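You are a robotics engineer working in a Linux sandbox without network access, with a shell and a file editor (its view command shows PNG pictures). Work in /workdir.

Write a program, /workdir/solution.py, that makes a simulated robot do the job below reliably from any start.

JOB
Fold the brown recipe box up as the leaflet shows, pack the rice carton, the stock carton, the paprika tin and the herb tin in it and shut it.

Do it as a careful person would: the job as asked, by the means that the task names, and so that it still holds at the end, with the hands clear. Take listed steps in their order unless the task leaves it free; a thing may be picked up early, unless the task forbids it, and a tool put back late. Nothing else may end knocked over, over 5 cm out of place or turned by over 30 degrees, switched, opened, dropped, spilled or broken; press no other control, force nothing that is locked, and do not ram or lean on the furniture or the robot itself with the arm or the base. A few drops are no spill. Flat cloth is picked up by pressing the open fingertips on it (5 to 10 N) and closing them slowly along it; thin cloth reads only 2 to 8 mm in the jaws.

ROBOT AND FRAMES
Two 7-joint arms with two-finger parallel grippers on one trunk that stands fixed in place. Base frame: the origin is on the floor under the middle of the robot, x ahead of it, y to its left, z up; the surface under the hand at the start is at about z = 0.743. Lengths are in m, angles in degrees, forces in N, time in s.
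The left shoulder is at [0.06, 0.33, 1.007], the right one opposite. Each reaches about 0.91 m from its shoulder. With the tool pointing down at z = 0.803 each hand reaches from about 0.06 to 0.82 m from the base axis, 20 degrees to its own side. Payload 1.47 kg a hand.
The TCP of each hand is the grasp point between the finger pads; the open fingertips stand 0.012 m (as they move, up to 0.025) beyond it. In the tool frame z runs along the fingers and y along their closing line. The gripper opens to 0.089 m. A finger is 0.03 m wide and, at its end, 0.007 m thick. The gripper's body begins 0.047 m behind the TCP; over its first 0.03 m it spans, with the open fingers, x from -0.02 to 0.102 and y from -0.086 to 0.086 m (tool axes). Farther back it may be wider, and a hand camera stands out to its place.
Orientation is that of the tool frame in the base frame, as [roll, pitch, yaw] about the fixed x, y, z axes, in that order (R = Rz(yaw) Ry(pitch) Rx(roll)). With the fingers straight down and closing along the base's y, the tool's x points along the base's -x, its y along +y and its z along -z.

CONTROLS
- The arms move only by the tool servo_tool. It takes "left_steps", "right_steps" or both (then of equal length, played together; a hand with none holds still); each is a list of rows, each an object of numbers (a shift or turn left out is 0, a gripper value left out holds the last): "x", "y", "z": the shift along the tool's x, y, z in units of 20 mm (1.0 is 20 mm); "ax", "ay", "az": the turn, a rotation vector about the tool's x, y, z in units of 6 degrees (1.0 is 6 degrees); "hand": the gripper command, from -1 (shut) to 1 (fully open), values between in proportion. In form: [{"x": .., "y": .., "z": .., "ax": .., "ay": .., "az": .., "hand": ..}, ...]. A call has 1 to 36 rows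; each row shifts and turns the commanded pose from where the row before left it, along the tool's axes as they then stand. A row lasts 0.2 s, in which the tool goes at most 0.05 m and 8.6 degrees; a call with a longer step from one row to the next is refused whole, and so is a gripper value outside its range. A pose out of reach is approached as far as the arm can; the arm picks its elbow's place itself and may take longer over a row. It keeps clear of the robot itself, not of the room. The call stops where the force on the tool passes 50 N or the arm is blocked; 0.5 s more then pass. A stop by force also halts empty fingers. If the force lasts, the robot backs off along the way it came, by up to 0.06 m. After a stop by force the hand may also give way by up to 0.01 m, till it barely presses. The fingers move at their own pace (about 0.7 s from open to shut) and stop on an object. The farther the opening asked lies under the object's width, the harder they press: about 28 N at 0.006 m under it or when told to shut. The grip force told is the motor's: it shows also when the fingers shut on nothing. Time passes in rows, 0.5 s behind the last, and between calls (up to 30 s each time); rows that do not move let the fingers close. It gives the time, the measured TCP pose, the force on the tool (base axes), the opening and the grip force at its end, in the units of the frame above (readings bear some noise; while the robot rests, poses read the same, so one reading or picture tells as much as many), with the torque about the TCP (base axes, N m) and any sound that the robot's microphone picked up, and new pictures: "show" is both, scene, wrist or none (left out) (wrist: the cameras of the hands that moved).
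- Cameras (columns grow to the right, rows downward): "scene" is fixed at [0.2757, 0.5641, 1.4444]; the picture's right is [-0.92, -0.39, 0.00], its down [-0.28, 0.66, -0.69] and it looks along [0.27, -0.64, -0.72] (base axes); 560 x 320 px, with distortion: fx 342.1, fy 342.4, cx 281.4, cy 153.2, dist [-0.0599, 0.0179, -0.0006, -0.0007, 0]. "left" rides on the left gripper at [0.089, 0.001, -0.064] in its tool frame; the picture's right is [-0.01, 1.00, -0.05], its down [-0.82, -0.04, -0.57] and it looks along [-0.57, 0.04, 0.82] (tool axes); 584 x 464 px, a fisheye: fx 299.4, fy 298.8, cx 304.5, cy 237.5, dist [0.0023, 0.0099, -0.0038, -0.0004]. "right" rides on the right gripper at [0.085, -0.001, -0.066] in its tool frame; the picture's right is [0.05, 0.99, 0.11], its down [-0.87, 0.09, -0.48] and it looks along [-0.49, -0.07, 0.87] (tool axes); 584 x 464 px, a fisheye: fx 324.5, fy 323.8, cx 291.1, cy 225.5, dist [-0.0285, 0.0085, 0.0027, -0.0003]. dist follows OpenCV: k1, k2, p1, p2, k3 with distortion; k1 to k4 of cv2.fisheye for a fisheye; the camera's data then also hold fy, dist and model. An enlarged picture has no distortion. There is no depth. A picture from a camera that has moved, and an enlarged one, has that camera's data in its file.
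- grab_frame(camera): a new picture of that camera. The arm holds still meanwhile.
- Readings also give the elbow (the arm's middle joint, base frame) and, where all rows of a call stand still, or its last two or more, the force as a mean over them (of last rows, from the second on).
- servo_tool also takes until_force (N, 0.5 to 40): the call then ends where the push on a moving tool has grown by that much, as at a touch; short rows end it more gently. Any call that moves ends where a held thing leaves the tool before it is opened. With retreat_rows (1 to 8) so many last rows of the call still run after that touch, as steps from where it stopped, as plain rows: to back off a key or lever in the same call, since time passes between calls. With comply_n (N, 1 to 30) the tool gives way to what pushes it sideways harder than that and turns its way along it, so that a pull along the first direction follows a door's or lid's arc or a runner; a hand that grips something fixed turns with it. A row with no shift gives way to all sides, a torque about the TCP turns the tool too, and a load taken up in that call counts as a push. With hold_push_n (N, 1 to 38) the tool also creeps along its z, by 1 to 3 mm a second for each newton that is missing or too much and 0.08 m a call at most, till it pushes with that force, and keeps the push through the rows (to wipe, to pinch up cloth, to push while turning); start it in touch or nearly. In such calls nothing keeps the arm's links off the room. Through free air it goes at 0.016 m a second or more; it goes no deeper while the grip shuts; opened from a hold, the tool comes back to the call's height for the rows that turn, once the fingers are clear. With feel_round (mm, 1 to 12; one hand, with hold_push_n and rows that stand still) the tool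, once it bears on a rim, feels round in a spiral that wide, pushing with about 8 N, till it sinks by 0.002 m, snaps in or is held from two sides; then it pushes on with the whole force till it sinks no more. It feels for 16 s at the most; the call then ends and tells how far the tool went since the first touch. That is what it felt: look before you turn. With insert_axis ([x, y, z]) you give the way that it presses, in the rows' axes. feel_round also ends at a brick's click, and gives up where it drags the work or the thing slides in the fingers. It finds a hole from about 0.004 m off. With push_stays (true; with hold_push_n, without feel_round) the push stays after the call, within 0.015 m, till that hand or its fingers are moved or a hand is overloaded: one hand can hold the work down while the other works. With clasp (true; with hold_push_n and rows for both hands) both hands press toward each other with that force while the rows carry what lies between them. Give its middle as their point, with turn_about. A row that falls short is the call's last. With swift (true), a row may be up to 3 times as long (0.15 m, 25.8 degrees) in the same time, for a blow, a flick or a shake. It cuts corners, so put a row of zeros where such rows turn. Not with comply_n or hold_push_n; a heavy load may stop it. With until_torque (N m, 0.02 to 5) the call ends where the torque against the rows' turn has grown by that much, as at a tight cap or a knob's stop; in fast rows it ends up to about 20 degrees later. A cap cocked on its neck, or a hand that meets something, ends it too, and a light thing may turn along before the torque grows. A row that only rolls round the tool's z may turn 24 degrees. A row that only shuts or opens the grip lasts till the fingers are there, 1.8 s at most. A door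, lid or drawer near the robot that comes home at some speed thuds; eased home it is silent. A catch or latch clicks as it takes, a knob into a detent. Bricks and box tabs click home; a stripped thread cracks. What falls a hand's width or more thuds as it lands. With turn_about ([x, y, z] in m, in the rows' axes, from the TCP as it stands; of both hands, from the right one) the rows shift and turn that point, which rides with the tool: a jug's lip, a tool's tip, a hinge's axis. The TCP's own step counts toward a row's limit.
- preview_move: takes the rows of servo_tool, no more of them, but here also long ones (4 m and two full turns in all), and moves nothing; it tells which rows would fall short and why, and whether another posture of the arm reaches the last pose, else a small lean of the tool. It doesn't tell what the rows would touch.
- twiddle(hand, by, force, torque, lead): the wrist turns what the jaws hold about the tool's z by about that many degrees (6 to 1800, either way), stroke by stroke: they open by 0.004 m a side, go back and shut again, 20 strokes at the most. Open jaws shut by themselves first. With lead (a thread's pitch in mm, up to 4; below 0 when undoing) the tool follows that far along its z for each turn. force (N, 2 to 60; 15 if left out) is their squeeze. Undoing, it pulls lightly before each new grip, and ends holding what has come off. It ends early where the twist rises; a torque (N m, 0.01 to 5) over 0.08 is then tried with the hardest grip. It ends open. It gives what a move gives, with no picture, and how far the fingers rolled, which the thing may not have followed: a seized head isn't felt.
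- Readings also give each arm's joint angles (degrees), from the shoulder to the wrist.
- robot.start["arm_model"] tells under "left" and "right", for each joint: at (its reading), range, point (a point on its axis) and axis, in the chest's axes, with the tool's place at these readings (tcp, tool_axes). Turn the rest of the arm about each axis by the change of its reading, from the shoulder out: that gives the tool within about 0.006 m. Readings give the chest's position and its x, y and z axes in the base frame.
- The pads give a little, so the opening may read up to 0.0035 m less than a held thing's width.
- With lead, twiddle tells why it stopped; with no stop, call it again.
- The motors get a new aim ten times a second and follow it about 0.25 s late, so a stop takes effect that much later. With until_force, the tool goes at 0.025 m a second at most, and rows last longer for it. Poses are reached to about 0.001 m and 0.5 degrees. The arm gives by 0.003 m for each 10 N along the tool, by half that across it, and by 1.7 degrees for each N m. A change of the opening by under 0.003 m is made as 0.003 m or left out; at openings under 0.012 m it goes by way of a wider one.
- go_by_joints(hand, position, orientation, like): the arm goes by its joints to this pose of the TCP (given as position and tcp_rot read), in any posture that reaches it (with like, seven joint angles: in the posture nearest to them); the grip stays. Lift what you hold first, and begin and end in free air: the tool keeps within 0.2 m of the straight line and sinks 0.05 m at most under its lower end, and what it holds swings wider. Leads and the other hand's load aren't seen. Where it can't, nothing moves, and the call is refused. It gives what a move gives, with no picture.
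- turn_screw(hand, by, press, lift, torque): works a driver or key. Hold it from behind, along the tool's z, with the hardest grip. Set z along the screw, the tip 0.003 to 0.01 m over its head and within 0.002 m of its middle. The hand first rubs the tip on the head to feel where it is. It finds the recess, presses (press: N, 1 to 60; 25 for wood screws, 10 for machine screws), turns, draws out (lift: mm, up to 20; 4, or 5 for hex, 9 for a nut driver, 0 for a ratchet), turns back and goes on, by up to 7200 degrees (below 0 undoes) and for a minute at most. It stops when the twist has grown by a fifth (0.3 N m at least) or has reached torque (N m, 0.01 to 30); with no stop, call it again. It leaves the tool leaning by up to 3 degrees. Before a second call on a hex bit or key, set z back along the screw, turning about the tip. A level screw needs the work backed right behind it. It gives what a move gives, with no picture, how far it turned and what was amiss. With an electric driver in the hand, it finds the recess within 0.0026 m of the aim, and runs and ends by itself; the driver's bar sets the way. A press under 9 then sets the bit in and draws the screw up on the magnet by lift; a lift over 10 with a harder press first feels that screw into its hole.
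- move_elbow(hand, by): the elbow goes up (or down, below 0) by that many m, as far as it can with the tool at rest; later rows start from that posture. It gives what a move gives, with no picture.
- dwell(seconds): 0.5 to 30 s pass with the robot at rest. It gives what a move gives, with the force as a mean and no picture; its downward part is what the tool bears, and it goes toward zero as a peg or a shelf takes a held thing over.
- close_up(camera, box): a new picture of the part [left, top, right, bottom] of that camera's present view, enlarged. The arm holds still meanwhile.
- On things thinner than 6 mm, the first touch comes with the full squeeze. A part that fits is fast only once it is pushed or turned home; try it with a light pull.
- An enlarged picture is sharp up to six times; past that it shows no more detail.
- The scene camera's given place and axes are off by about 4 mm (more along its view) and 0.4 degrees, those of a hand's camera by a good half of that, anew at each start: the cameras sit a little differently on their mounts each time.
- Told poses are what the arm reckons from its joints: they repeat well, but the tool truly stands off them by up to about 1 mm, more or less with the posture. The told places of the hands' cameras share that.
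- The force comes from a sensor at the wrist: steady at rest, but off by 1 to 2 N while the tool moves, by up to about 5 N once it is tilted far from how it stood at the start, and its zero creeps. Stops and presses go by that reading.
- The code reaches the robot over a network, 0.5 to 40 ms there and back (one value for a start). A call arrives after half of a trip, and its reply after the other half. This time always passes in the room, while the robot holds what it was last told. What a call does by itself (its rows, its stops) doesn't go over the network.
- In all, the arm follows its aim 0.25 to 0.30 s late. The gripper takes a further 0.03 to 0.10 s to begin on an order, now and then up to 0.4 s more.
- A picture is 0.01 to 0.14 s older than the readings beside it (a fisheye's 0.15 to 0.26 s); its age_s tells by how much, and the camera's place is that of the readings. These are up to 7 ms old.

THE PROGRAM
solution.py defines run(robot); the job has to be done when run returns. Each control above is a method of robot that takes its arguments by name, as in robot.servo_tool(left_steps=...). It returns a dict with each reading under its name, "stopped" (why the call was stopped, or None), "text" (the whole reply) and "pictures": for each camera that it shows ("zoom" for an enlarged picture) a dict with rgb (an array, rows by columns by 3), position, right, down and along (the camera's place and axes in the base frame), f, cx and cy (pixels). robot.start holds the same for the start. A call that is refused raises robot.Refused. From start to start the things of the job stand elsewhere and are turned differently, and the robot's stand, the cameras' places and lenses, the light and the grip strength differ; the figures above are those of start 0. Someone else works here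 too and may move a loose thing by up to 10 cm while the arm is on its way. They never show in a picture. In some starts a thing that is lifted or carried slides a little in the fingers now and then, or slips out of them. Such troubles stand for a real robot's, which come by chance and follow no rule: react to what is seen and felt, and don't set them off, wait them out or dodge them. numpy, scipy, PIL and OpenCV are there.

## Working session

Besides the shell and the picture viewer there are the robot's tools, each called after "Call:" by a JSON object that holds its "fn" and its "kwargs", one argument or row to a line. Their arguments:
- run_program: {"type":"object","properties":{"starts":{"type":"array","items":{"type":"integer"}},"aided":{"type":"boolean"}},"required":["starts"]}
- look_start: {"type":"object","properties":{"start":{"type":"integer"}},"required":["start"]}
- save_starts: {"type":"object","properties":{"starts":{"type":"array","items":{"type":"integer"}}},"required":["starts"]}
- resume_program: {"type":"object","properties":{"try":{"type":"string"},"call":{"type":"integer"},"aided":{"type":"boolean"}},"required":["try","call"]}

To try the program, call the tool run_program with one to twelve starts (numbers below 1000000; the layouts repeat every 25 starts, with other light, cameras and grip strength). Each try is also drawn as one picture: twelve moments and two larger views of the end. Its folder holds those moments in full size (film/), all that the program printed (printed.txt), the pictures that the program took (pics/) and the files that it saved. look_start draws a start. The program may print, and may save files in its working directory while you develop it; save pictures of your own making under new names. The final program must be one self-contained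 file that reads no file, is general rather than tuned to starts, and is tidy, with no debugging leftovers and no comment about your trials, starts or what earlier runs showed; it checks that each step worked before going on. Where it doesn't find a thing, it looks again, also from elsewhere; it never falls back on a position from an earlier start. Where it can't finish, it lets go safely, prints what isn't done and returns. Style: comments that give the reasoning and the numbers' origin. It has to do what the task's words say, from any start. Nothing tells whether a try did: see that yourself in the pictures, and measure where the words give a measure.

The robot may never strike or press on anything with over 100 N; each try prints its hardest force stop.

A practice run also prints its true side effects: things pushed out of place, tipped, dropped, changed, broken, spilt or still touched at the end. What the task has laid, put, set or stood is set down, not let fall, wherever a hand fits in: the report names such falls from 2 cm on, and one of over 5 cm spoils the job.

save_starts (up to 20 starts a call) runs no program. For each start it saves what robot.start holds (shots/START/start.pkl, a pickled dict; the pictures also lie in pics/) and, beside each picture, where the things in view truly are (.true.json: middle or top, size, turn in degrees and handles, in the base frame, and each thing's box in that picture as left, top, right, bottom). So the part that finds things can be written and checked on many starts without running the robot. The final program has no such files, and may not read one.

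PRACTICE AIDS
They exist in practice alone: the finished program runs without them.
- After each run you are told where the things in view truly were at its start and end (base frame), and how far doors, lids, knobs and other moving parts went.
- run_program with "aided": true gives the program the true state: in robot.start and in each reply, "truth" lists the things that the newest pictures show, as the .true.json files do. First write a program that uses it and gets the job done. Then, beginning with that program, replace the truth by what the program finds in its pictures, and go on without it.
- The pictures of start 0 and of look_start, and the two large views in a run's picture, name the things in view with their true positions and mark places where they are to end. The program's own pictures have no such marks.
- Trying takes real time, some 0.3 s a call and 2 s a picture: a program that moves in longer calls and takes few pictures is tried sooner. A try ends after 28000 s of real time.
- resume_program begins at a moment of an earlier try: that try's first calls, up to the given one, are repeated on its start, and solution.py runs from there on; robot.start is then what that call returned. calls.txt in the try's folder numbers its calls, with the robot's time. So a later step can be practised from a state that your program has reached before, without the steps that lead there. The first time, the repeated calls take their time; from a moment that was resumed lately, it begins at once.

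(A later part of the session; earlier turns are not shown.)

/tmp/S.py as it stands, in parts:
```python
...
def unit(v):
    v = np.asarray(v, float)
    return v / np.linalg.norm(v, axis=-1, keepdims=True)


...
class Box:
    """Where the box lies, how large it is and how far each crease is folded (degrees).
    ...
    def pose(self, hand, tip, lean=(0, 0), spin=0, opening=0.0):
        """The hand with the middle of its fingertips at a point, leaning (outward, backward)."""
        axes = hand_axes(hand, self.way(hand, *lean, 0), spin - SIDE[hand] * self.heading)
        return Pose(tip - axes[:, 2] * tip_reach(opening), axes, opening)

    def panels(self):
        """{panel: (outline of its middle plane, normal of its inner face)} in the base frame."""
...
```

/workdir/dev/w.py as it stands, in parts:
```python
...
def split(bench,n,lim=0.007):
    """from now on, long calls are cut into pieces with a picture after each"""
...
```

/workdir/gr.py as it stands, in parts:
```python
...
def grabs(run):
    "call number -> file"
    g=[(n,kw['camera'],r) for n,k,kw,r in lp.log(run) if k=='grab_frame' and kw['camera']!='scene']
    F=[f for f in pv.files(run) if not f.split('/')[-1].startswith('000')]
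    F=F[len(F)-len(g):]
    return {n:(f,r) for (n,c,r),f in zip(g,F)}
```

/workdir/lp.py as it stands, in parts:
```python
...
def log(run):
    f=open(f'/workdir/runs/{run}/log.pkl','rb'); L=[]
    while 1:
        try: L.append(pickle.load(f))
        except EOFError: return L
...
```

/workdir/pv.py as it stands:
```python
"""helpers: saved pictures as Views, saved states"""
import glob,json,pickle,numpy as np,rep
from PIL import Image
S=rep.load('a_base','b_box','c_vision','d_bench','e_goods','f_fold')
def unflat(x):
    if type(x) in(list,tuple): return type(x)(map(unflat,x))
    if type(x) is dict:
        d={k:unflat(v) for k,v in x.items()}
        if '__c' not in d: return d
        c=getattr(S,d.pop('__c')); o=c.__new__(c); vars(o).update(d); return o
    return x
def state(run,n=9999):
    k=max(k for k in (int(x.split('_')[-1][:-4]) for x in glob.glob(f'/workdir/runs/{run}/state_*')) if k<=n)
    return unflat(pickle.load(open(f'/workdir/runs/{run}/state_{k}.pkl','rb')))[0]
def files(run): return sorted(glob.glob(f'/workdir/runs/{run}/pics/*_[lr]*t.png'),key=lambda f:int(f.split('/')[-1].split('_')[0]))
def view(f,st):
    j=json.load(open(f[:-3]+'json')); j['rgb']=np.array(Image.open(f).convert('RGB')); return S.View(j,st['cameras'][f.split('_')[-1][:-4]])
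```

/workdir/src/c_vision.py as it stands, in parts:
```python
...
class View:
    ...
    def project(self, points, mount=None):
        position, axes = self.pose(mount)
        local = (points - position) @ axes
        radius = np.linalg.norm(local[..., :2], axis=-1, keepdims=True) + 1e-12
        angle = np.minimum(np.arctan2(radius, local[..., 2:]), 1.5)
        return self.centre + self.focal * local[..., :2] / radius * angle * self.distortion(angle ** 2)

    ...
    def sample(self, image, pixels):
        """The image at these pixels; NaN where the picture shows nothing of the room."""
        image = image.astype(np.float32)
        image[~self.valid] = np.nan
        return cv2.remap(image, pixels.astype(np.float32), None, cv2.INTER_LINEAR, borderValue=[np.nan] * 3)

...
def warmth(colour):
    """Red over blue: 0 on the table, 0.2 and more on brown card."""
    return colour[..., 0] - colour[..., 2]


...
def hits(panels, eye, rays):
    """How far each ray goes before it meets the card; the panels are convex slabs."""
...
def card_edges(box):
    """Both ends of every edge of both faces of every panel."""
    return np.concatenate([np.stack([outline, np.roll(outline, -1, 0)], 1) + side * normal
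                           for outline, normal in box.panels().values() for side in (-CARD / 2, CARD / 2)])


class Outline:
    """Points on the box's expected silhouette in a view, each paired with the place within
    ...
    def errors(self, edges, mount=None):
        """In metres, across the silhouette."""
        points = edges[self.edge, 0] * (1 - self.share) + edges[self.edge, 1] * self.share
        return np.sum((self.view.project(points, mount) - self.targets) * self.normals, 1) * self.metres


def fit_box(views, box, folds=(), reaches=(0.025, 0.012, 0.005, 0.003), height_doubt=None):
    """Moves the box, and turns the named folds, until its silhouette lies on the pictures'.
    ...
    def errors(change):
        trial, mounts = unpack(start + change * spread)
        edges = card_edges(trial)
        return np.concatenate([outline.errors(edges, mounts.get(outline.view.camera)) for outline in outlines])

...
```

```bash
cd /workdir; cat dev/w.py; cat lp.py; ls runs | tail -40 | tr '\n' ' '
```

```text
# ---- dev wrapper: logs to dev.txt, makes no calls of its own
import pickle, time, traceback
np.set_printoptions(precision=1, suppress=True, linewidth=250)
def say(*a):
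    with open('dev.txt','a') as o: print(f'[{LOG.n} {LOG.t:.0f}s]',*a,file=o)
class Log:
    def __init__(s,r): s.r=r; s.n=N0; s.start=r.start; s.Refused=r.Refused; s.t=0; s.T={}; s.fresh={}
    def __getattr__(s,k):
        f=getattr(s.r,k)
        def g(*a,**kw):
            s.n+=1; r=f(*a,**kw); s.t=r.get('time_s',s.t)
            if k!='grab_frame': s.fresh={}
            for t in (r.get('truth') or []) if r.get('pictures') else []: s.T[t['name']]=s.fresh[t['name']]=t
            with open('log.pkl','ab') as o: pickle.dump((s.n,k,kw,{x:v for x,v in r.items() if x!='pictures'}),o)
            if k=='servo_tool':
                ex=[l for l in r['text'].split('\n') if l and not l.startswith(('time','left_','right_','chest','left joints','right joints')) and 'as was asked' not in l and not l.startswith('stops so far')]
                if ex: say('   #',str(ex)[:200])
            return r
        return g
def short(n): return n.replace('brown recipe box ','').replace('wall top','top').replace(' wall','').replace(' flap','')
def compare(b,tag):
    T=LOG.fresh; t=T.get('brown recipe box'); F={short(k):v['now'] for k,v in T.items() if 'now' in v}
    ab=lambda k:''.join(w[0] for w in k.split()) if ' ' in k else k
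    say(tag,'at',b.origin[:2]*1000,'%.1f'%b.heading,'err',t and ((b.origin-t['centre'])[:2]*1000,round(wrap(b.heading-t['yaw']-90),1),t['tilt']),
        ' '.join(f'{ab(k)}={v:.0f}'+(f'({b.folds[k]-v:+.0f})' if k in b.folds else '') for k,v in sorted(F.items()) if abs(v)>1.5))
def hook(owner,name,after=None,save=False):
    f=owner[name] if isinstance(owner,dict) else getattr(owner,name)
    def g(*a,**k):
        if not after: say('>',name,*[x for x in a[1:] if isinstance(x,(str,int,float))])
        if save:
            b=a[0]; st={x:v for x,v in vars(b).items() if x not in('robot','arms','latest')},{x:v for x,v in vars(b.arms).items() if x not in('robot','reply')}
            with contextlib.suppress(Exception): pickle.dump(flat(st),open(f'state_{LOG.n}.pkl','wb'))
        r=f(*a,**k)
        try: after and after(r,*a,**k)
        except Exception as e: say('hook',repr(e))
        return r
    g.__name__=name
    owner.__setitem__(name,g) if isinstance(owner,dict) else setattr(owner,name,g)
def flat(x):
    if type(x) in(list,tuple): return type(x)(map(flat,x))
    if type(x) is dict: return {k:flat(v) for k,v in x.items()}
    if type(x).__name__ in('Pose','Box','Item','Table','Camera','Grasp'): return {'__c':type(x).__name__,**flat(vars(x))}
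    return x
def unflat(x):
    if type(x) in(list,tuple): return type(x)(map(unflat,x))
    if type(x) is dict:
        d={k:unflat(v) for k,v in x.items()}
        if '__c' not in d: return d
        c=globals()[d.pop('__c')]; o=c.__new__(c); vars(o).update(d); return o
    return x
def item_seen(r,views,item,*a,**k):
    t=LOG.fresh.get(item.name) or LOG.T.get(item.name)
    say('  item',item.name+' UP'*(len(a)>0 and np.ndim(a[0])>0),t and 'tilt %s z %.0f'%(t.get('tilt'),(t['centre'][2]-item.foot[2])*1000),r and (r.foot[:2]*1000,r.size*1000),'err',r and t and ((r.foot-t['centre'])[:2]*1000,0 if r.round else round(wrap(r.heading-t['yaw']-90,180)),(r.size-np.array(t['size'])[[1,0,2]])*1000))
def snap(bench,tag=''):
    b=bench.box; c=SCENE; P=b.origin+UP*0.07-c['position']; z=P@c['along']; u,v=c['cx']+c['f']*(P@c['right'])/z,c['cy']+c['f']*(P@c['down'])/z; r=0.12*c['f']/z
    T={t['name']:t for t in LOG.close_up(camera='scene',box=[int(x) for x in (max(0,u-r*1.7),max(0,v-r),min(560,u+r*1.7),min(320,v+r))]).get('truth') or []}
    f=lambda v:' '.join('%.0f'%x for x in v); t=T.get('brown recipe box'); A=bench.arms
    say(tag,' '.join(f"{h[0].upper()} {f((A.measured(h).tip-b.origin)@b.axes*1000)} F {np.array(A.reply[h+'_force'])@b.axes}" for h in HANDS),
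        t and ((np.array(t['centre'])-b.origin)@b.axes*1000,round(wrap(t['yaw']+90-b.heading)),t['tilt']),
        ' '.join(f"{''.join(w[0] for w in short(k).split()) if ' ' in short(k) else short(k)[:4]}={v['now']:.0f}" for k,v in sorted(T.items()) if short(k) in WATCH),
        ' '.join(f"{k[-8:]} {f(((np.array(v['centre'])-t['centre'])@turn(UP,t['yaw'])*1000))}" for k,v in sorted(T.items()) if short(k) in PLACES and t))
PLACES=()
WATCH=('lid','tuck','front','back')
def split(bench,n,lim=0.007):
    """from now on, long calls are cut into pieces with a picture after each"""
    global SCENE
    SCENE={k:np.array(v) for k,v in LOG.grab_frame(camera='scene')['pictures']['scene'].items() if k in('position','along','right','down','f','cx','cy')}
    play=Arms.play
    def cut(s,paths,step=ROW_SHIFT,**o):
        if step>lim or o: return play(s,paths,step,**o)
        F=s.fill(paths,step)
        for i in range(1,len(F['left']),n):
            play(s,{h:p[i:i+n] for h,p in F.items()}); snap(bench)
    Arms.play=cut
def slips(bench,lo=-0.045,hi=0.02,names=None):
    """the first crossing of the wall with each item ends in a drop"""
    G=globals(); real=G['carry']; rng=np.random.default_rng(int(abs(LOG.start['left_position'][0])*1e4)); done=set(); put=G['put_in']; now=[None]
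    def put_in(bench,name,grasp): now[0]=name; return put(bench,name,grasp)
    def carry(bench,hand,path):
        if len(path)>1 or now[0] in done or (names and now[0] not in names): return real(bench,hand,path)
        done.add(now[0]); A=bench.arms; b=bench.box; off=rng.uniform(lo,hi); P=A.fill({hand:path},0.002)[hand]
        p=min(P,key=lambda q:abs((q.tip-b.origin)@b.way(hand,1,0,0)-b.length/2+0.003-off))
        A.move(hand,p,step=0.025); A.carrier=None; say('> DROP',now[0],round(off*1000))
        A.move(hand,p.opened(p.opening+0.012),p.opened(p.opening+0.012),p); return False
    G.update(carry=carry,put_in=put_in)
    out=G['carry_out']
    def carry_out(bench,step,*a):
        try: out(bench,step,*a)
        except Trouble as e:
            if step.__name__!='pack_item': raise
            print('FAILED',a,e); say('! FAILED',e); bench.stand_clear(); bench.packed.append(a[0])
    G['carry_out']=carry_out
def fault(name,k,kind='stop',nth=1):
    """in the nth run of that function: a stop at its kth move, or a wrong place of the box"""
    G=globals(); f=G[name]; seen=[0]
    def g(bench,*a,**kw):
        seen[0]+=1
        if seen[0]!=nth: return f(bench,*a,**kw)
        say('! FAULT',name,kind,k)
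        if kind=='shift': bench.box.origin+=bench.box.axes@vec(*k,0); return f(bench,*a,**kw)
        n0=LOG.n; real=LOG.servo_tool
        def st(**o):
            r=real(**o)
            return {**r,'stopped':'fake stop'} if LOG.n-n0==k else r
        LOG.servo_tool=st
        try: return f(bench,*a,**kw)
        finally: del LOG.servo_tool
    g.__name__=name; G[name]=g
def miss_tuck():
    G=globals(); f=G['tuck_in']; pd=Bench.press_down
    def g(bench,hand):
        G['tuck_in']=f
        def p(s,h,n,t):
            if n==14: raise KeyError
            pd(s,h,n,t)
        Bench.press_down=p
        try: f(bench,hand)
        except KeyError: say('! FAULT tuck'); bench.arms.shift(hand,bench.box.way(hand,0,-0.07,0.01),step=0.01); bench.arms.shift(OTHER[hand],UP*0.03,step=0.006)
        Bench.press_down=pd; return False
    G['tuck_in']=g
_run=run
def run(robot):
    global LOG,STEPS
    LOG=Log(robot); G=globals()
    hook(G,'fit_box',lambda r,*a,**k:compare(r[0],'  fit %d %.2f'%(len(a[0]),r[1])))
    hook(G,'fit_item',item_seen); hook(G,'search_upturned',item_seen)
    for n in HOOKS.split():
        if n in G: hook(G,n,save=True)
    STEPS=tuple((n,G.get(f.__name__,f),*a) for n,f,*a in STEPS)[FIRST:LAST+1]
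    hook(Bench,'stand_clear',lambda *a:say('! STOOD CLEAR',traceback.format_exc()[-160:].strip().split(chr(10))[-1]))
    if STATE:
        init=Bench.__init__
        def again(s,r):
            init(s,r); a,b=unflat(pickle.loads(STATE)); vars(s).update(a); vars(s.arms).update(b)
        Bench.__init__=again
    if PRE: STEPS=(('pre',lambda bench:(G.update(bench=bench),exec(PRE,G))),)+STEPS
    try: _run(LOG)
    except Exception: print(traceback.format_exc()[-700:])
    LOG.grab_frame(camera='scene'); say('end',{short(k):round(v['now']) for k,v in LOG.fresh.items() if 'now' in v})
HOOKS='lay_out raise_walls fold_ears match_walls clear_the_walls slide raise_back_wall raise_front_wall hold_front_wall fold_ear nudge_back_wall clamp_ears stand_side_up roll_side_in take_side_up hold_side_wall fold_side seat_tabs pack_item pick carry shove set_aside fold_wing shut_lid tuck_in set_down drag look_inside'
"""lp.py run a b [hands]: tips in the box frame (u right, v back, up), opening, force"""
import pickle,sys,glob,rep,numpy as np
S=rep.load('a_base','b_box'); np.set_printoptions(precision=1,suppress=True,linewidth=250)
def log(run):
    f=open(f'/workdir/runs/{run}/log.pkl','rb'); L=[]
    while 1:
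        try: L.append(pickle.load(f))
        except EOFError: return L
def box(run,n):
    k=max(k for k in (int(x.split('_')[-1][:-4]) for x in glob.glob(f'/workdir/runs/{run}/state_*')) if k<=n)
    b=pickle.load(open(f'/workdir/runs/{run}/state_{k}.pkl','rb'))[0]['box']; return S.Box(b['origin'],b['heading'],b['size'],b['folds'])
if __name__=='__main__':
    run,a,b=sys.argv[1],int(sys.argv[2]),int(sys.argv[3]); H=[h for h in S.HANDS if len(sys.argv)<5 or h[0] in sys.argv[4]]; B=box(run,b); print(np.array(B.size)*1000,B.origin*1000,round(B.heading,1))
    c=lambda v,f='%.0f':' '.join(f%x for x in v)
    for n,k,kw,r in log(run):
        if a<=n<=b and 'left_position' in r:
            s=f"{n} {r['time_s']:.0f}s {len(kw.get('left_steps',()))}r"
            for h in H:
                p=S.Pose(r[h+'_position'],S.Rotation.from_euler('xyz',r[h+'_tcp_rot'],degrees=True).as_matrix(),r[h+'_width'])
                s+=f" |{h[0].upper()} {c((p.tip-B.origin)@B.axes*1000,'%.1f')} w{p.opening*1000:.1f} g{r[h+'_grasp_force']:.0f} F {c(np.array(r[h+'_force'])@B.axes,'%.1f')}"
                if len(sys.argv)>4 and 'j' in sys.argv[4]: s+=' J '+c(r[h+'_joint angles'])
            print(s,r.get('heard',''),(r['stopped'] or '')[:40])
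067_start244 067_start245 067_start246 067_start247 067_start249 067_start252 068_start240 069_start240 070_start233 071_start233 072_start233 073_start233 074_start233 075_start233 076_start233 077_start240 078_start300 078_start301 078_start302 078_start303 078_start304 078_start305 078_start306 078_start307 078_start308 078_start309 079_start304 080_start304 081_start310 081_start311 081_start312 081_start313 081_start314 081_start315 082_start304 083_start309 084_start16 084_start17 084_start21 085_start17 
```

```bash
cd /workdir && cat > ek.py <<'EOF'
import glob,re,sys,numpy as np
sys.path.insert(0,'/workdir')
from lp import log
for d in sorted(glob.glob('runs/078_*')+glob.glob('runs/081_*')+glob.glob('runs/067_*')):
    run=d[5:]; L={n:(k,kw,r) for n,k,kw,r in log(run)}; s=run
    T=open(d+'/dev.txt').read()
    for m in re.finditer(r'\[(\d+) \d+s\] > fold_ear (\w+) (\w+)',T):
        n,h,w=int(m[1]),m[2],m[3]
        # first all-zero call after n
        still=lambda kw:all(abs(v)<1e-6 for r in kw.get(h+'_steps',[{'x':1}]) for k,v in r.items() if k!='hand')
        j=next(i for i in range(n+1,n+12) if L[i][0]=='servo_tool' and still(L[i][1]))
        e=j
        while still(L[e+1][1]): e+=1
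        f=np.array(L[e][2][h+'_force'])-L[j-2][2][h+'_force']; g=np.array(L[e+1][2][h+'_force'])-L[j-2][2][h+'_force']
        s+=f' {h[0]}{w[0]} {np.linalg.norm(f):.1f}/{np.linalg.norm(g):.1f}'
    print(s)
EOF
python - < ek.py; grep -h -A1 "> shut_lid" runs/081_*/dev.txt runs/067_*/dev.txt | grep fit | grep -o "[lr]lw=[0-9]*\|[lr]w=[^ ]*" | head -40 | tr '\n' ' '; grep -h -A2 "> shut_lid" runs/081_start311/dev.txt
```

```text
067_start229 rf 0.5/0.2 rb 0.4/0.3 lf 0.9/0.5 lb 0.8/0.1
067_start232 rf 0.7/0.4 rb 0.6/0.2 lf 0.7/0.4 lb 0.6/0.4
067_start233 rf 1.0/0.8 rb 0.5/0.3 lf 1.0/0.7 lb 0.6/0.4
067_start240 rf 0.9/0.4 rb 0.5/0.4 lf 1.3/0.2 lb 1.0/0.2
067_start242 rf 1.4/0.1 rb 0.5/0.2 lf 1.1/0.6 lb 0.5/0.6
067_start243 rf 0.7/0.4 rb 0.2/0.8 lf 0.8/0.2 lb 1.2/0.2
067_start244 rf 3.2/0.6 rb 0.6/0.5 lf 3.4/0.4 lb 0.8/0.4
067_start245 rf 2.6/0.5 rb 0.6/0.3 lf 1.4/1.2 lb 0.5/0.4
067_start246 rf 1.8/0.3 rb 0.5/0.2 lf 0.6/0.5 lb 0.9/0.5
067_start247 rf 0.8/0.4 rb 0.4/0.1 lf 1.0/0.3 lb 0.7/0.5
067_start249 rf 1.6/0.4 rb 0.6/0.2 lf 3.2/0.6 lb 0.6/0.3
067_start252 rf 2.4/0.6 rb 0.7/0.3 lf 0.8/0.5 lb 0.4/0.4
078_start300 rf 1.2/0.7 rb 0.8/0.4 lf 0.8/0.7 lb 0.7/0.8
078_start301 rf 2.0/0.3 rb 0.9/0.4 lf 3.1/0.2 lb 0.5/0.3
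078_start302 rf 3.3/0.6 rb 0.5/0.2 lf 1.3/0.4 lb 0.8/1.0
078_start303 rf 2.9/0.3 rb 1.1/0.4 lf 2.0/0.3 lb 0.6/0.2
078_start304 rf 0.7/0.5 rb 0.5/0.6 lf 0.7/0.1 lb 0.4/0.3
078_start305 rf 0.5/0.9 rb 1.0/0.3 lf 1.5/0.6 lb 0.6/0.5
078_start306 rf 1.6/0.4 rb 0.8/0.4 lf 1.0/0.5 lb 0.5/0.1
078_start307 rf 1.7/0.2 rb 0.8/0.3 lf 1.2/0.4 lb 0.7/0.8
078_start308 rf 0.5/0.7 rb 0.9/0.4 lf 0.5/0.7 lb 0.9/0.4
078_start309
081_start310 rf 0.8/0.4 rb 0.7/0.6 lf 3.3/0.6 lb 0.7/0.3
081_start311 rf 2.6/0.3 rb 0.2/0.4 lf 3.7/0.1 lb 0.4/0.2
081_start312 rf 0.7/0.3 rb 1.3/0.6 lf 0.8/0.4 lb 0.5/0.5
081_start313 rf 1.6/0.3 rb 0.5/0.9 lf 1.3/0.4 lb 0.2/0.9
081_start314 rf 2.7/0.9 rb 0.7/0.6 lf 1.1/0.4 lb 0.8/0.3
081_start315 rf 1.0/0.5 rb 0.6/0.2 lf 0.8/0.1 lb 0.7/0.6
llw=92 rlw=95 llw=91 rlw=93 llw=95 rlw=93 llw=95 rlw=95 llw=96 rlw=92 llw=92 rlw=94 llw=96 rlw=93 llw=94 rlw=96 llw=94 rlw=92 llw=93 rlw=92 llw=93 rlw=95 llw=92 rlw=91 llw=94 rlw=93 llw=95 rlw=95 llw=94 rlw=96 llw=95 rlw=94 [474 916s] > shut_lid
[477 923s]   fit 2 0.97 at [509.7  -0.7] -2.0 err (array([-0.3,  0.3]), -1.0, 0) lfe=90(+0) li=86(+4) llw=91 lo=90(+0) lt=93(-3) rfe=90(+0) ri=87(+3) rlw=93 ro=90(+0) rt=93(-3)
[477 923s]   fit 2 0.97 at [509.7  -0.7] -2.0 err (array([-0.3,  0.3]), -1.0, 0) lfe=90(+0) li=86(+4) llw=91 lo=90(+0) lt=93(-3) rfe=90(+0) ri=87(+3) rlw=93 ro=90(+0) rt=93(-3)
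```

```bash
cd /workdir && cat gr.py bf.py | head -70; grep -n "> fold_ears\|> match_walls\|> fold_wing\|> shut_lid\|fit \|> fold_ear " runs/081_start311/dev.txt | cut -c1-110 | sed -n 6,40p
```

```text
import pv,lp,numpy as np,cv2,glob,re
S=pv.S
def grabs(run):
    "call number -> file"
    g=[(n,kw['camera'],r) for n,k,kw,r in lp.log(run) if k=='grab_frame' and kw['camera']!='scene']
    F=[f for f in pv.files(run) if not f.split('/')[-1].startswith('000')]
    F=F[len(F)-len(g):]
    return {n:(f,r) for (n,c,r),f in zip(g,F)}
"""bf.py: box fits on saved pictures against the truth"""
import pv,gr,numpy as np,glob,re,sys,os,pickle
from multiprocessing import Pool
S=pv.S
WH=pickle.load(open('/tmp/white.pkl','rb'))
def cases(run):
    try: G=gr.grabs(run)
    except Exception: return []
    out=[]; step=''; seen=set(); ks=sorted(int(x.split('_')[-1][:-4]) for x in glob.glob(f'runs/{run}/state_*'))
    for l in open(f'runs/{run}/dev.txt'):
        if m:=re.search(r'> (lay_out|raise_walls|fold_ears|fold_sides|pack|fold_wings|shut_lid|tuck_in)\b',l): step=m[1]
        if (m:=re.match(r'\[(\d+) \d+s\]   fit ([12]) ',l)) and step!='tuck_in':
            n,c=int(m[1]),int(m[2]); ns=list(range(n-c+1,n+1))
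            if n in seen or not all(k in G for k in ns): continue
            seen.add(n); t=[t for k in ns for t in G[k][1].get('truth') or [] if t['name']=='brown recipe box']; k=[k for k in ks if n<=k<=n+2]
            if t and k and abs(t[0]['tilt'])<1: out.append((run,n,step,[G[k][0] for k in ns],k[0],t[0]))
    return out
def load(c):
    run,n,step,F,k,t=c; st=pv.state(run,k); b=st['box']
    for h,w in WH.get(run,{}).items(): st['cameras'][h].white=w
    return [pv.view(f,st) for f in F],b.moved((*t['centre'][:2],b.origin[2]),b.heading+S.wrap(t['yaw']+90-b.heading))
def one(c):
    V,b=load(c); r=np.random.default_rng(c[1]); f,s=S.fit_box(V,b.moved(b.origin+r.normal(size=3)*(.005,.005,0),b.heading+r.normal()*2))
    return np.r_[(f.origin-b.origin)[:2]*1000,S.wrap(f.heading-b.heading),s]
def get():
    if not os.path.exists('/tmp/bf.pkl'):
        runs=[d[5:] for d in sorted(glob.glob('runs/0*')) if int(d[5:8]) in (51,56,60) or int(d[5:8])>=63]
        pickle.dump(sum(map(cases,runs),[]),open('/tmp/bf.pkl','wb'))
    return pickle.load(open('/tmp/bf.pkl','rb'))
def report(C,tag=''):
    with Pool(2) as p: R=np.array(p.map(one,C))
    d=np.hypot(R[:,0],R[:,1])
    for key in sorted({(len(c[3]),c[2]) for c in C}):
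        i=np.array([(len(c[3]),c[2])==key for c in C])
        print(tag,key,i.sum(),'pos rms %.2f max %.1f  yaw rms %.2f max %.1f share mean %.2f p5 %.2f min %.2f'%(np.sqrt((d[i]**2).mean()),d[i].max(),np.sqrt((R[i,2]**2).mean()),abs(R[i,2]).max(),R[i,3].mean(),np.percentile(R[i,3],5),R[i,3].min()))
    print('  bad',[(c[0][:3]+'_'+c[0][9:],c[1],round(x),round(float(s),2)) for c,x,s in zip(C,d,R[:,3]) if x>4.5][:14]); return R
if __name__=='__main__': report(get())
22:[46 86s]   fit 2 0.88 at [523.5  16.8] -3.8 err (array([-0.5,  0.8]), -0.8, 0) 
24:[57 97s]   fit 2 0.88 at [502.8   5.3] -0.6 err (array([-1.2,  1.3]), -0.6, 0) 
25:[57 97s]   fit 2 0.89 at [502.8   5.3] -0.6 err (array([-1.2,  1.3]), -0.6, 0) 
27:[80 162s]   fit 2 0.67 at [500.    6.5] 0.5 err (array([0. , 0.5]), -0.5, 0) 
28:[80 162s]   fit 2 0.67 at [500.1   6.5] 0.5 err (array([0.1, 0.5]), -0.5, 0) 
30:[96 209s]   fit 2 0.82 at [504.4   5.4] 1.5 err (array([0.4, 0.4]), -0.5, 0) front=76(+1)
31:[96 209s]   fit 2 0.84 at [504.4   5.4] 1.5 err (array([0.4, 0.4]), -0.5, 0) front=76(+1)
32:[96 209s] > fold_ears right
34:[103 217s]   fit 1 0.82 at [503.2   5.2] -1.2 err (array([0.2, 0.2]), -0.2, 0) back=69(+3) front=90(+0)
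35:[103 217s]   fit 1 0.82 at [503.2   5.2] -1.2 err (array([0.2, 0.2]), -0.2, 0) back=69(+3) front=90(+0)
36:[103 217s] > fold_ear right front 162 1
37:[108 231s] > fold_ear right back 148 15
38:[119 264s]   fit 2 0.85 at [502.7   5.7] -1.7 err (array([-0.3,  0.7]), -0.7, 0) front=76(+1) rbe=84(+3) rf
39:[119 264s]   fit 2 0.84 at [502.7   5.7] -1.7 err (array([-0.3,  0.7]), -0.7, 0) front=76(+1) rbe=84(+3) rf
40:[119 264s] > fold_ears left
42:[128 273s]   fit 1 0.86 at [502.4   3.6] -1.7 err (array([0.4, 0.6]), 0.3, 0) back=65(+1) front=90(+0) rbe=
43:[128 273s]   fit 1 0.87 at [502.4   3.6] -1.7 err (array([0.4, 0.6]), 0.3, 0) back=65(+1) front=90(+0) rbe=
44:[128 273s] > fold_ear left front 162 1
45:[132 287s] > fold_ear left back 148 15
46:[143 319s]   fit 2 0.84 at [500.6   3. ] -1.5 err (array([-0.4, -0. ]), -0.5, 0) front=76(+1) lbe=87(+0) lf
47:[143 319s]   fit 2 0.84 at [500.6   3. ] -1.5 err (array([-0.4, -0. ]), -0.5, 0) front=76(+1) lbe=87(+0) lf
48:[143 319s] > match_walls
50:[152 343s]   fit 2 0.84 at [500.1   2.7] 0.3 err (array([ 0.1, -0.3]), -0.7, 0) front=76(+1) lbe=87(+0) lfe
51:[152 343s]   fit 2 0.84 at [500.1   2.7] 0.3 err (array([ 0.1, -0.3]), -0.7, 0) front=76(+1) lbe=87(+0) lfe
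53:[158 358s]   fit 1 0.83 at [503.2   2.2] 0.1 err (array([0.2, 0.2]), -0.9, 0) back=87(+2) front=88(-0) lbe=
54:[158 358s]   fit 1 0.84 at [503.3   2.2] 0.1 err (array([0.3, 0.2]), -0.9, 0) back=87(+2) front=88(-0) lbe=
59:[195 422s]   fit 2 0.91 at [503.3   2.9] 0.5 err (array([ 0.3, -0.1]), -0.5, 0) front=88(+1) lbe=87(+0) lfe
60:[195 422s]   fit 2 0.91 at [503.2   2.9] 0.5 err (array([ 0.2, -0.1]), -0.5, 0) front=88(+1) lbe=87(+0) lfe
62:[204 439s]   fit 1 0.88 at [505.4   3.5] 0.2 err (array([-0.6,  0.5]), -0.8, 0) back=87(-0) front=88(+1) lf
63:[204 439s]   fit 1 0.87 at [505.4   3.5] 0.2 err (array([-0.6,  0.5]), -0.8, 0) back=87(-0) front=88(+1) lf
68:[244 504s]   fit 2 0.92 at [505.8   2. ] 0.1 err (array([-0.2,  0. ]), 0.1, 0) lfe=90(+0) li=86(+4) lo=90(+
69:[244 504s]   fit 2 0.93 at [505.8   2. ] 0.1 err (array([-0.2,  0. ]), 0.1, 0) lfe=90(+0) li=86(+4) lo=90(+
74:[256 532s]   fit 1 1.00 at [505.6   1. ] 0.2 err (array([-0.4, -1. ]), 0.2, 0) back=89(-0) front=89(-0) rbe
75:[256 532s]   fit 1 1.00 at [505.6   1.1] 0.2 err (array([-0.4, -0.9]), 0.2, 0) back=89(-0) front=89(-0) rbe
93:[303 611s]   fit 1 1.00 at [504.2   0.3] 0.4 err (array([-0.8, -1.7]), 0.4, 0) back=89(-0) front=89(-1) rbe
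```

```bash
cd /workdir && cat > so.py <<'EOF'
import sys; sys.path.insert(0,'/workdir')
import pv,gr,numpy as np,glob,re
S=pv.S
def test(views,box,name):
    outline,_=S.Box(box.origin,box.heading,box.size,{**box.folds,name:0}).panels()[name]
    W=np.random.default_rng(0).dirichlet(np.full(len(outline),0.4),400); points=W@outline
    out=[]
    for view in views:
        eye=view.pose()[0]; free=np.isinf(S.hits(box.panels(),eye,S.unit(points-eye)))
        out.append(view.sample(S.warmth(view.colour),view.project(points)[None])[0][free])
    w=np.concatenate(out); w=w[np.isfinite(w)]
    return len(w),(w>0.2).mean() if len(w) else np.nan
R={}
for d in sorted(glob.glob('runs/078_*')+glob.glob('runs/081_*')+glob.glob('runs/067_*')+glob.glob('runs/084_*')):
    run=d[5:]; G=gr.grabs(run); T=open(d+'/dev.txt').read()
    ks=sorted(int(x.split('_')[-1][:-4]) for x in glob.glob(d+'/state_*'))
    looks=sorted({int(m[1]) for m in re.finditer(r'\[(\d+) \d+s\]   fit 2 ',T)})
    for m in re.finditer(r'\[(\d+) \d+s\] > (fold_ear|fold_wing) (\w+) ?(\w+)?',T):
        n=int(m[1]); name=f'{m[3]} {m[4]} ear' if m[2]=='fold_ear' else m[3]+' wing'
        before=max(k for k in looks if k<=n+(4 if 'wing' in name else 0)); after=min([k for k in looks if k>n+4],default=None)
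        for tag,k in (('before',before),('after',after)):
            if k is None or k not in G or k-1 not in G: continue
            s=min(ks,key=lambda x:abs(x-k-0.1))
            if abs(s-k)>5: continue
            st=pv.state(run,s); b=st['box']; b.folds[name]=90
            R.setdefault((name,tag),[]).append(test([pv.view(G[i][0],st) for i in (k-1,k)],b,name))
for k,v in sorted(R.items()):
    v=np.array(v); print(k,len(v),'n',np.percentile(v[:,0],(0,50,100)),'share',np.nanpercentile(v[:,1],(0,10,50,90,100)).round(2))
EOF
python - < so.py
```

```text
('left back ear', 'after') 29 n [175. 479. 522.] share [0.  0.  0.  0.1 0.5]
('left back ear', 'before') 29 n [396. 480. 525.] share [0.2 0.9 1.  1.  1. ]
('left front ear', 'after') 29 n [356. 378. 390.] share [0. 0. 0. 0. 0.]
('left front ear', 'before') 29 n [367. 379. 390.] share [0.9 1.  1.  1.  1. ]
('left wing', 'after') 25 n [349. 395. 399.] share [0.  0.  0.  0.2 1. ]
('left wing', 'before') 25 n [342. 395. 399.] share [1. 1. 1. 1. 1.]
('right back ear', 'after') 30 n [395. 455. 498.] share [0. 0. 0. 0. 1.]
('right back ear', 'before') 30 n [395.  477.5 517. ] share [0.  0.7 1.  1.  1. ]
('right front ear', 'after') 30 n [364. 381. 390.] share [0. 0. 0. 0. 0.]
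('right front ear', 'before') 30 n [347. 371. 385.] share [0.  0.9 1.  1.  1. ]
('right wing', 'after') 24 n [359.  392.5 398. ] share [0.  0.  0.  0.7 1. ]
('right wing', 'before') 25 n [355. 392. 398.] share [0.1 0.8 1.  1.  1. ]
```

```bash
cd /workdir && python - <<'EOF'
s=open('so.py').read()
a=s.index('def test'); b=s.index('R={}')
s=s[:a]+'''def agreement(views,box):
    O=[S.Outline(v,box,0.005) for v in views]; E=S.card_edges(box)
    return sum(np.count_nonzero(np.abs(o.errors(E))<0.003) for o in O)/max(40,sum(o.expected for o in O))
def test(views,box,name):
    box,sh=S.fit_box(views,box,S.WALLS)
    flat=S.Box(box.origin,box.heading,box.size,{**box.folds,name:0})
    return S.fit_box(views,flat,S.WALLS,(0.005,0.003))[1]-sh,agreement(views,flat)-agreement(views,box),sh
'''+s[b:]
s=s[:s.index('for k,v in sorted(R')]+'''np.set_printoptions(precision=2)
for k,v in sorted(R.items()):
    v=np.array(v); print(k,len(v),*[np.nanpercentile(v[:,i],(0,10,50,90,100)).round(2) for i in range(3)])
'''
open('so2.py','w').write(s)
EOF
time python - < so2.py
```

```text
('left back ear', 'after') 29 [-0.16 -0.15 -0.12 -0.08 -0.07] [-0.16 -0.15 -0.13 -0.08 -0.07] [0.75 0.83 0.89 0.92 0.95]
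('left back ear', 'before') 29 [0.01 0.03 0.08 0.12 0.13] [0.01 0.05 0.08 0.11 0.12] [0.65 0.72 0.78 0.82 0.86]
('left front ear', 'after') 29 [-0.11 -0.08 -0.07 -0.05 -0.04] [-0.08 -0.08 -0.06 -0.06 -0.05] [0.75 0.83 0.89 0.93 0.96]
('left front ear', 'before') 29 [0.05 0.06 0.07 0.09 0.13] [0.06 0.06 0.07 0.08 0.09] [0.64 0.74 0.79 0.84 0.85]
('left wing', 'after') 25 [-0.26 -0.19 -0.15 -0.09  0.1 ] [-0.2  -0.19 -0.14 -0.09  0.1 ] [0.84 0.91 0.95 0.98 0.99]
('left wing', 'before') 25 [0.07 0.08 0.11 0.16 0.2 ] [0.08 0.09 0.12 0.15 0.16] [0.64 0.74 0.82 0.85 0.86]
('right back ear', 'after') 30 [-0.17 -0.14 -0.11 -0.08  0.06] [-0.16 -0.14 -0.12 -0.07  0.08] [0.71 0.79 0.85 0.9  0.93]
('right back ear', 'before') 30 [0.03 0.06 0.09 0.11 0.12] [0.06 0.07 0.09 0.11 0.13] [0.67 0.71 0.79 0.84 0.88]
('right front ear', 'after') 30 [-0.12 -0.08 -0.07 -0.06 -0.05] [-0.08 -0.08 -0.06 -0.05 -0.05] [0.7  0.81 0.86 0.91 0.94]
('right front ear', 'before') 30 [-0.09  0.05  0.07  0.08  0.11] [-0.08  0.06  0.06  0.08  0.08] [0.69 0.74 0.82 0.87 0.89]
('right wing', 'after') 24 [-0.21 -0.16 -0.12  0.05  0.24] [-0.19 -0.17 -0.12 -0.06  0.11] [0.73 0.85 0.92 0.96 0.99]
('right wing', 'before') 25 [0.06 0.09 0.12 0.16 0.24] [-0.03  0.03  0.12  0.14  0.15] [0.58 0.73 0.79 0.84 0.88]
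real	3m17.246s
user	3m5.014s
sys	0m11.503s
```

```bash
cd /workdir && python - <<'EOF'
s=open('so2.py').read()
s=s.replace("return S.fit_box(views,flat,S.WALLS,(0.005,0.003))[1]-sh,agreement","return agreement")
s=s.replace("S.fit_box(views,box,S.WALLS)","S.fit_box(views,box,S.WALLS,(0.012,0.004))")
s=s.replace("            R.setdefault((name,tag),[]).append(test([pv.view(G[i][0],st) for i in (k-1,k)],b,name))",
"""            if tag=='after' and 'front' not in name:
                v=test([pv.view(G[i][0],st) for i in (k-1,k)],b,name)
                if v[0]>-0.05: print(run,name,n,k,s,np.round(v,2).tolist())""")
open('so2.py','w').write(s)
EOF
time python - < so2.py; grep "FAULT\|STOOD" runs/084_*/dev.txt | cut -c1-120
```

```text
081_start312 right wing 468 473 468 [0.11, 0.85]
081_start313 left wing 475 480 475 [0.1, 0.84]
081_start314 right wing 358 363 358 [0.1, 0.88]
084_start16 right back ear 151 164 164 [0.08, 0.79]
084_start17 right wing 437 442 437 [0.18, 0.79]
runs/084_start16/dev.txt:[65 96s] ! FAULT raise_back_wall stop 6
runs/084_start16/dev.txt:[77 117s] ! STOOD CLEAR <run_path>.Mishap: fake stop
runs/084_start16/dev.txt:[151 276s] ! FAULT fold_ear stop 2
runs/084_start16/dev.txt:[159 286s] ! STOOD CLEAR <run_path>.Mishap: fake stop
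runs/084_start16/dev.txt:[261 524s] ! FAULT roll_side_in stop 3
runs/084_start16/dev.txt:[270 537s] ! STOOD CLEAR <run_path>.Mishap: fake stop
runs/084_start16/dev.txt:[372 740s] ! STOOD CLEAR <run_path>.Trouble: the right side wall does not lock
runs/084_start17/dev.txt:[66 97s] ! FAULT raise_back_wall stop 10
runs/084_start17/dev.txt:[110 212s] ! FAULT hold_front_wall shift (0.01, -0.04)
runs/084_start17/dev.txt:[120 225s] ! STOOD CLEAR <run_path>.Mishap: the front wall is not between the fingers
runs/084_start17/dev.txt:[285 562s] ! FAULT seat_tabs stop 2
runs/084_start17/dev.txt:[293 573s] ! STOOD CLEAR <run_path>.Mishap: fake stop
runs/084_start17/dev.txt:[501 951s] ! FAULT tuck
runs/084_start17/dev.txt:[565 1083s] ! STOOD CLEAR <run_path>.Trouble: the tuck flap does not go in
runs/084_start21/dev.txt:[35 61s] ! FAULT slide stop 7
runs/084_start21/dev.txt:[48 77s] ! STOOD CLEAR <run_path>.Mishap: fake stop
runs/084_start21/dev.txt:[162 237s] ! FAULT raise_front_wall stop 8
runs/084_start21/dev.txt:[176 267s] ! STOOD CLEAR <run_path>.Mishap: fake stop
real	0m36.942s
user	0m34.840s
sys	0m2.041s
```

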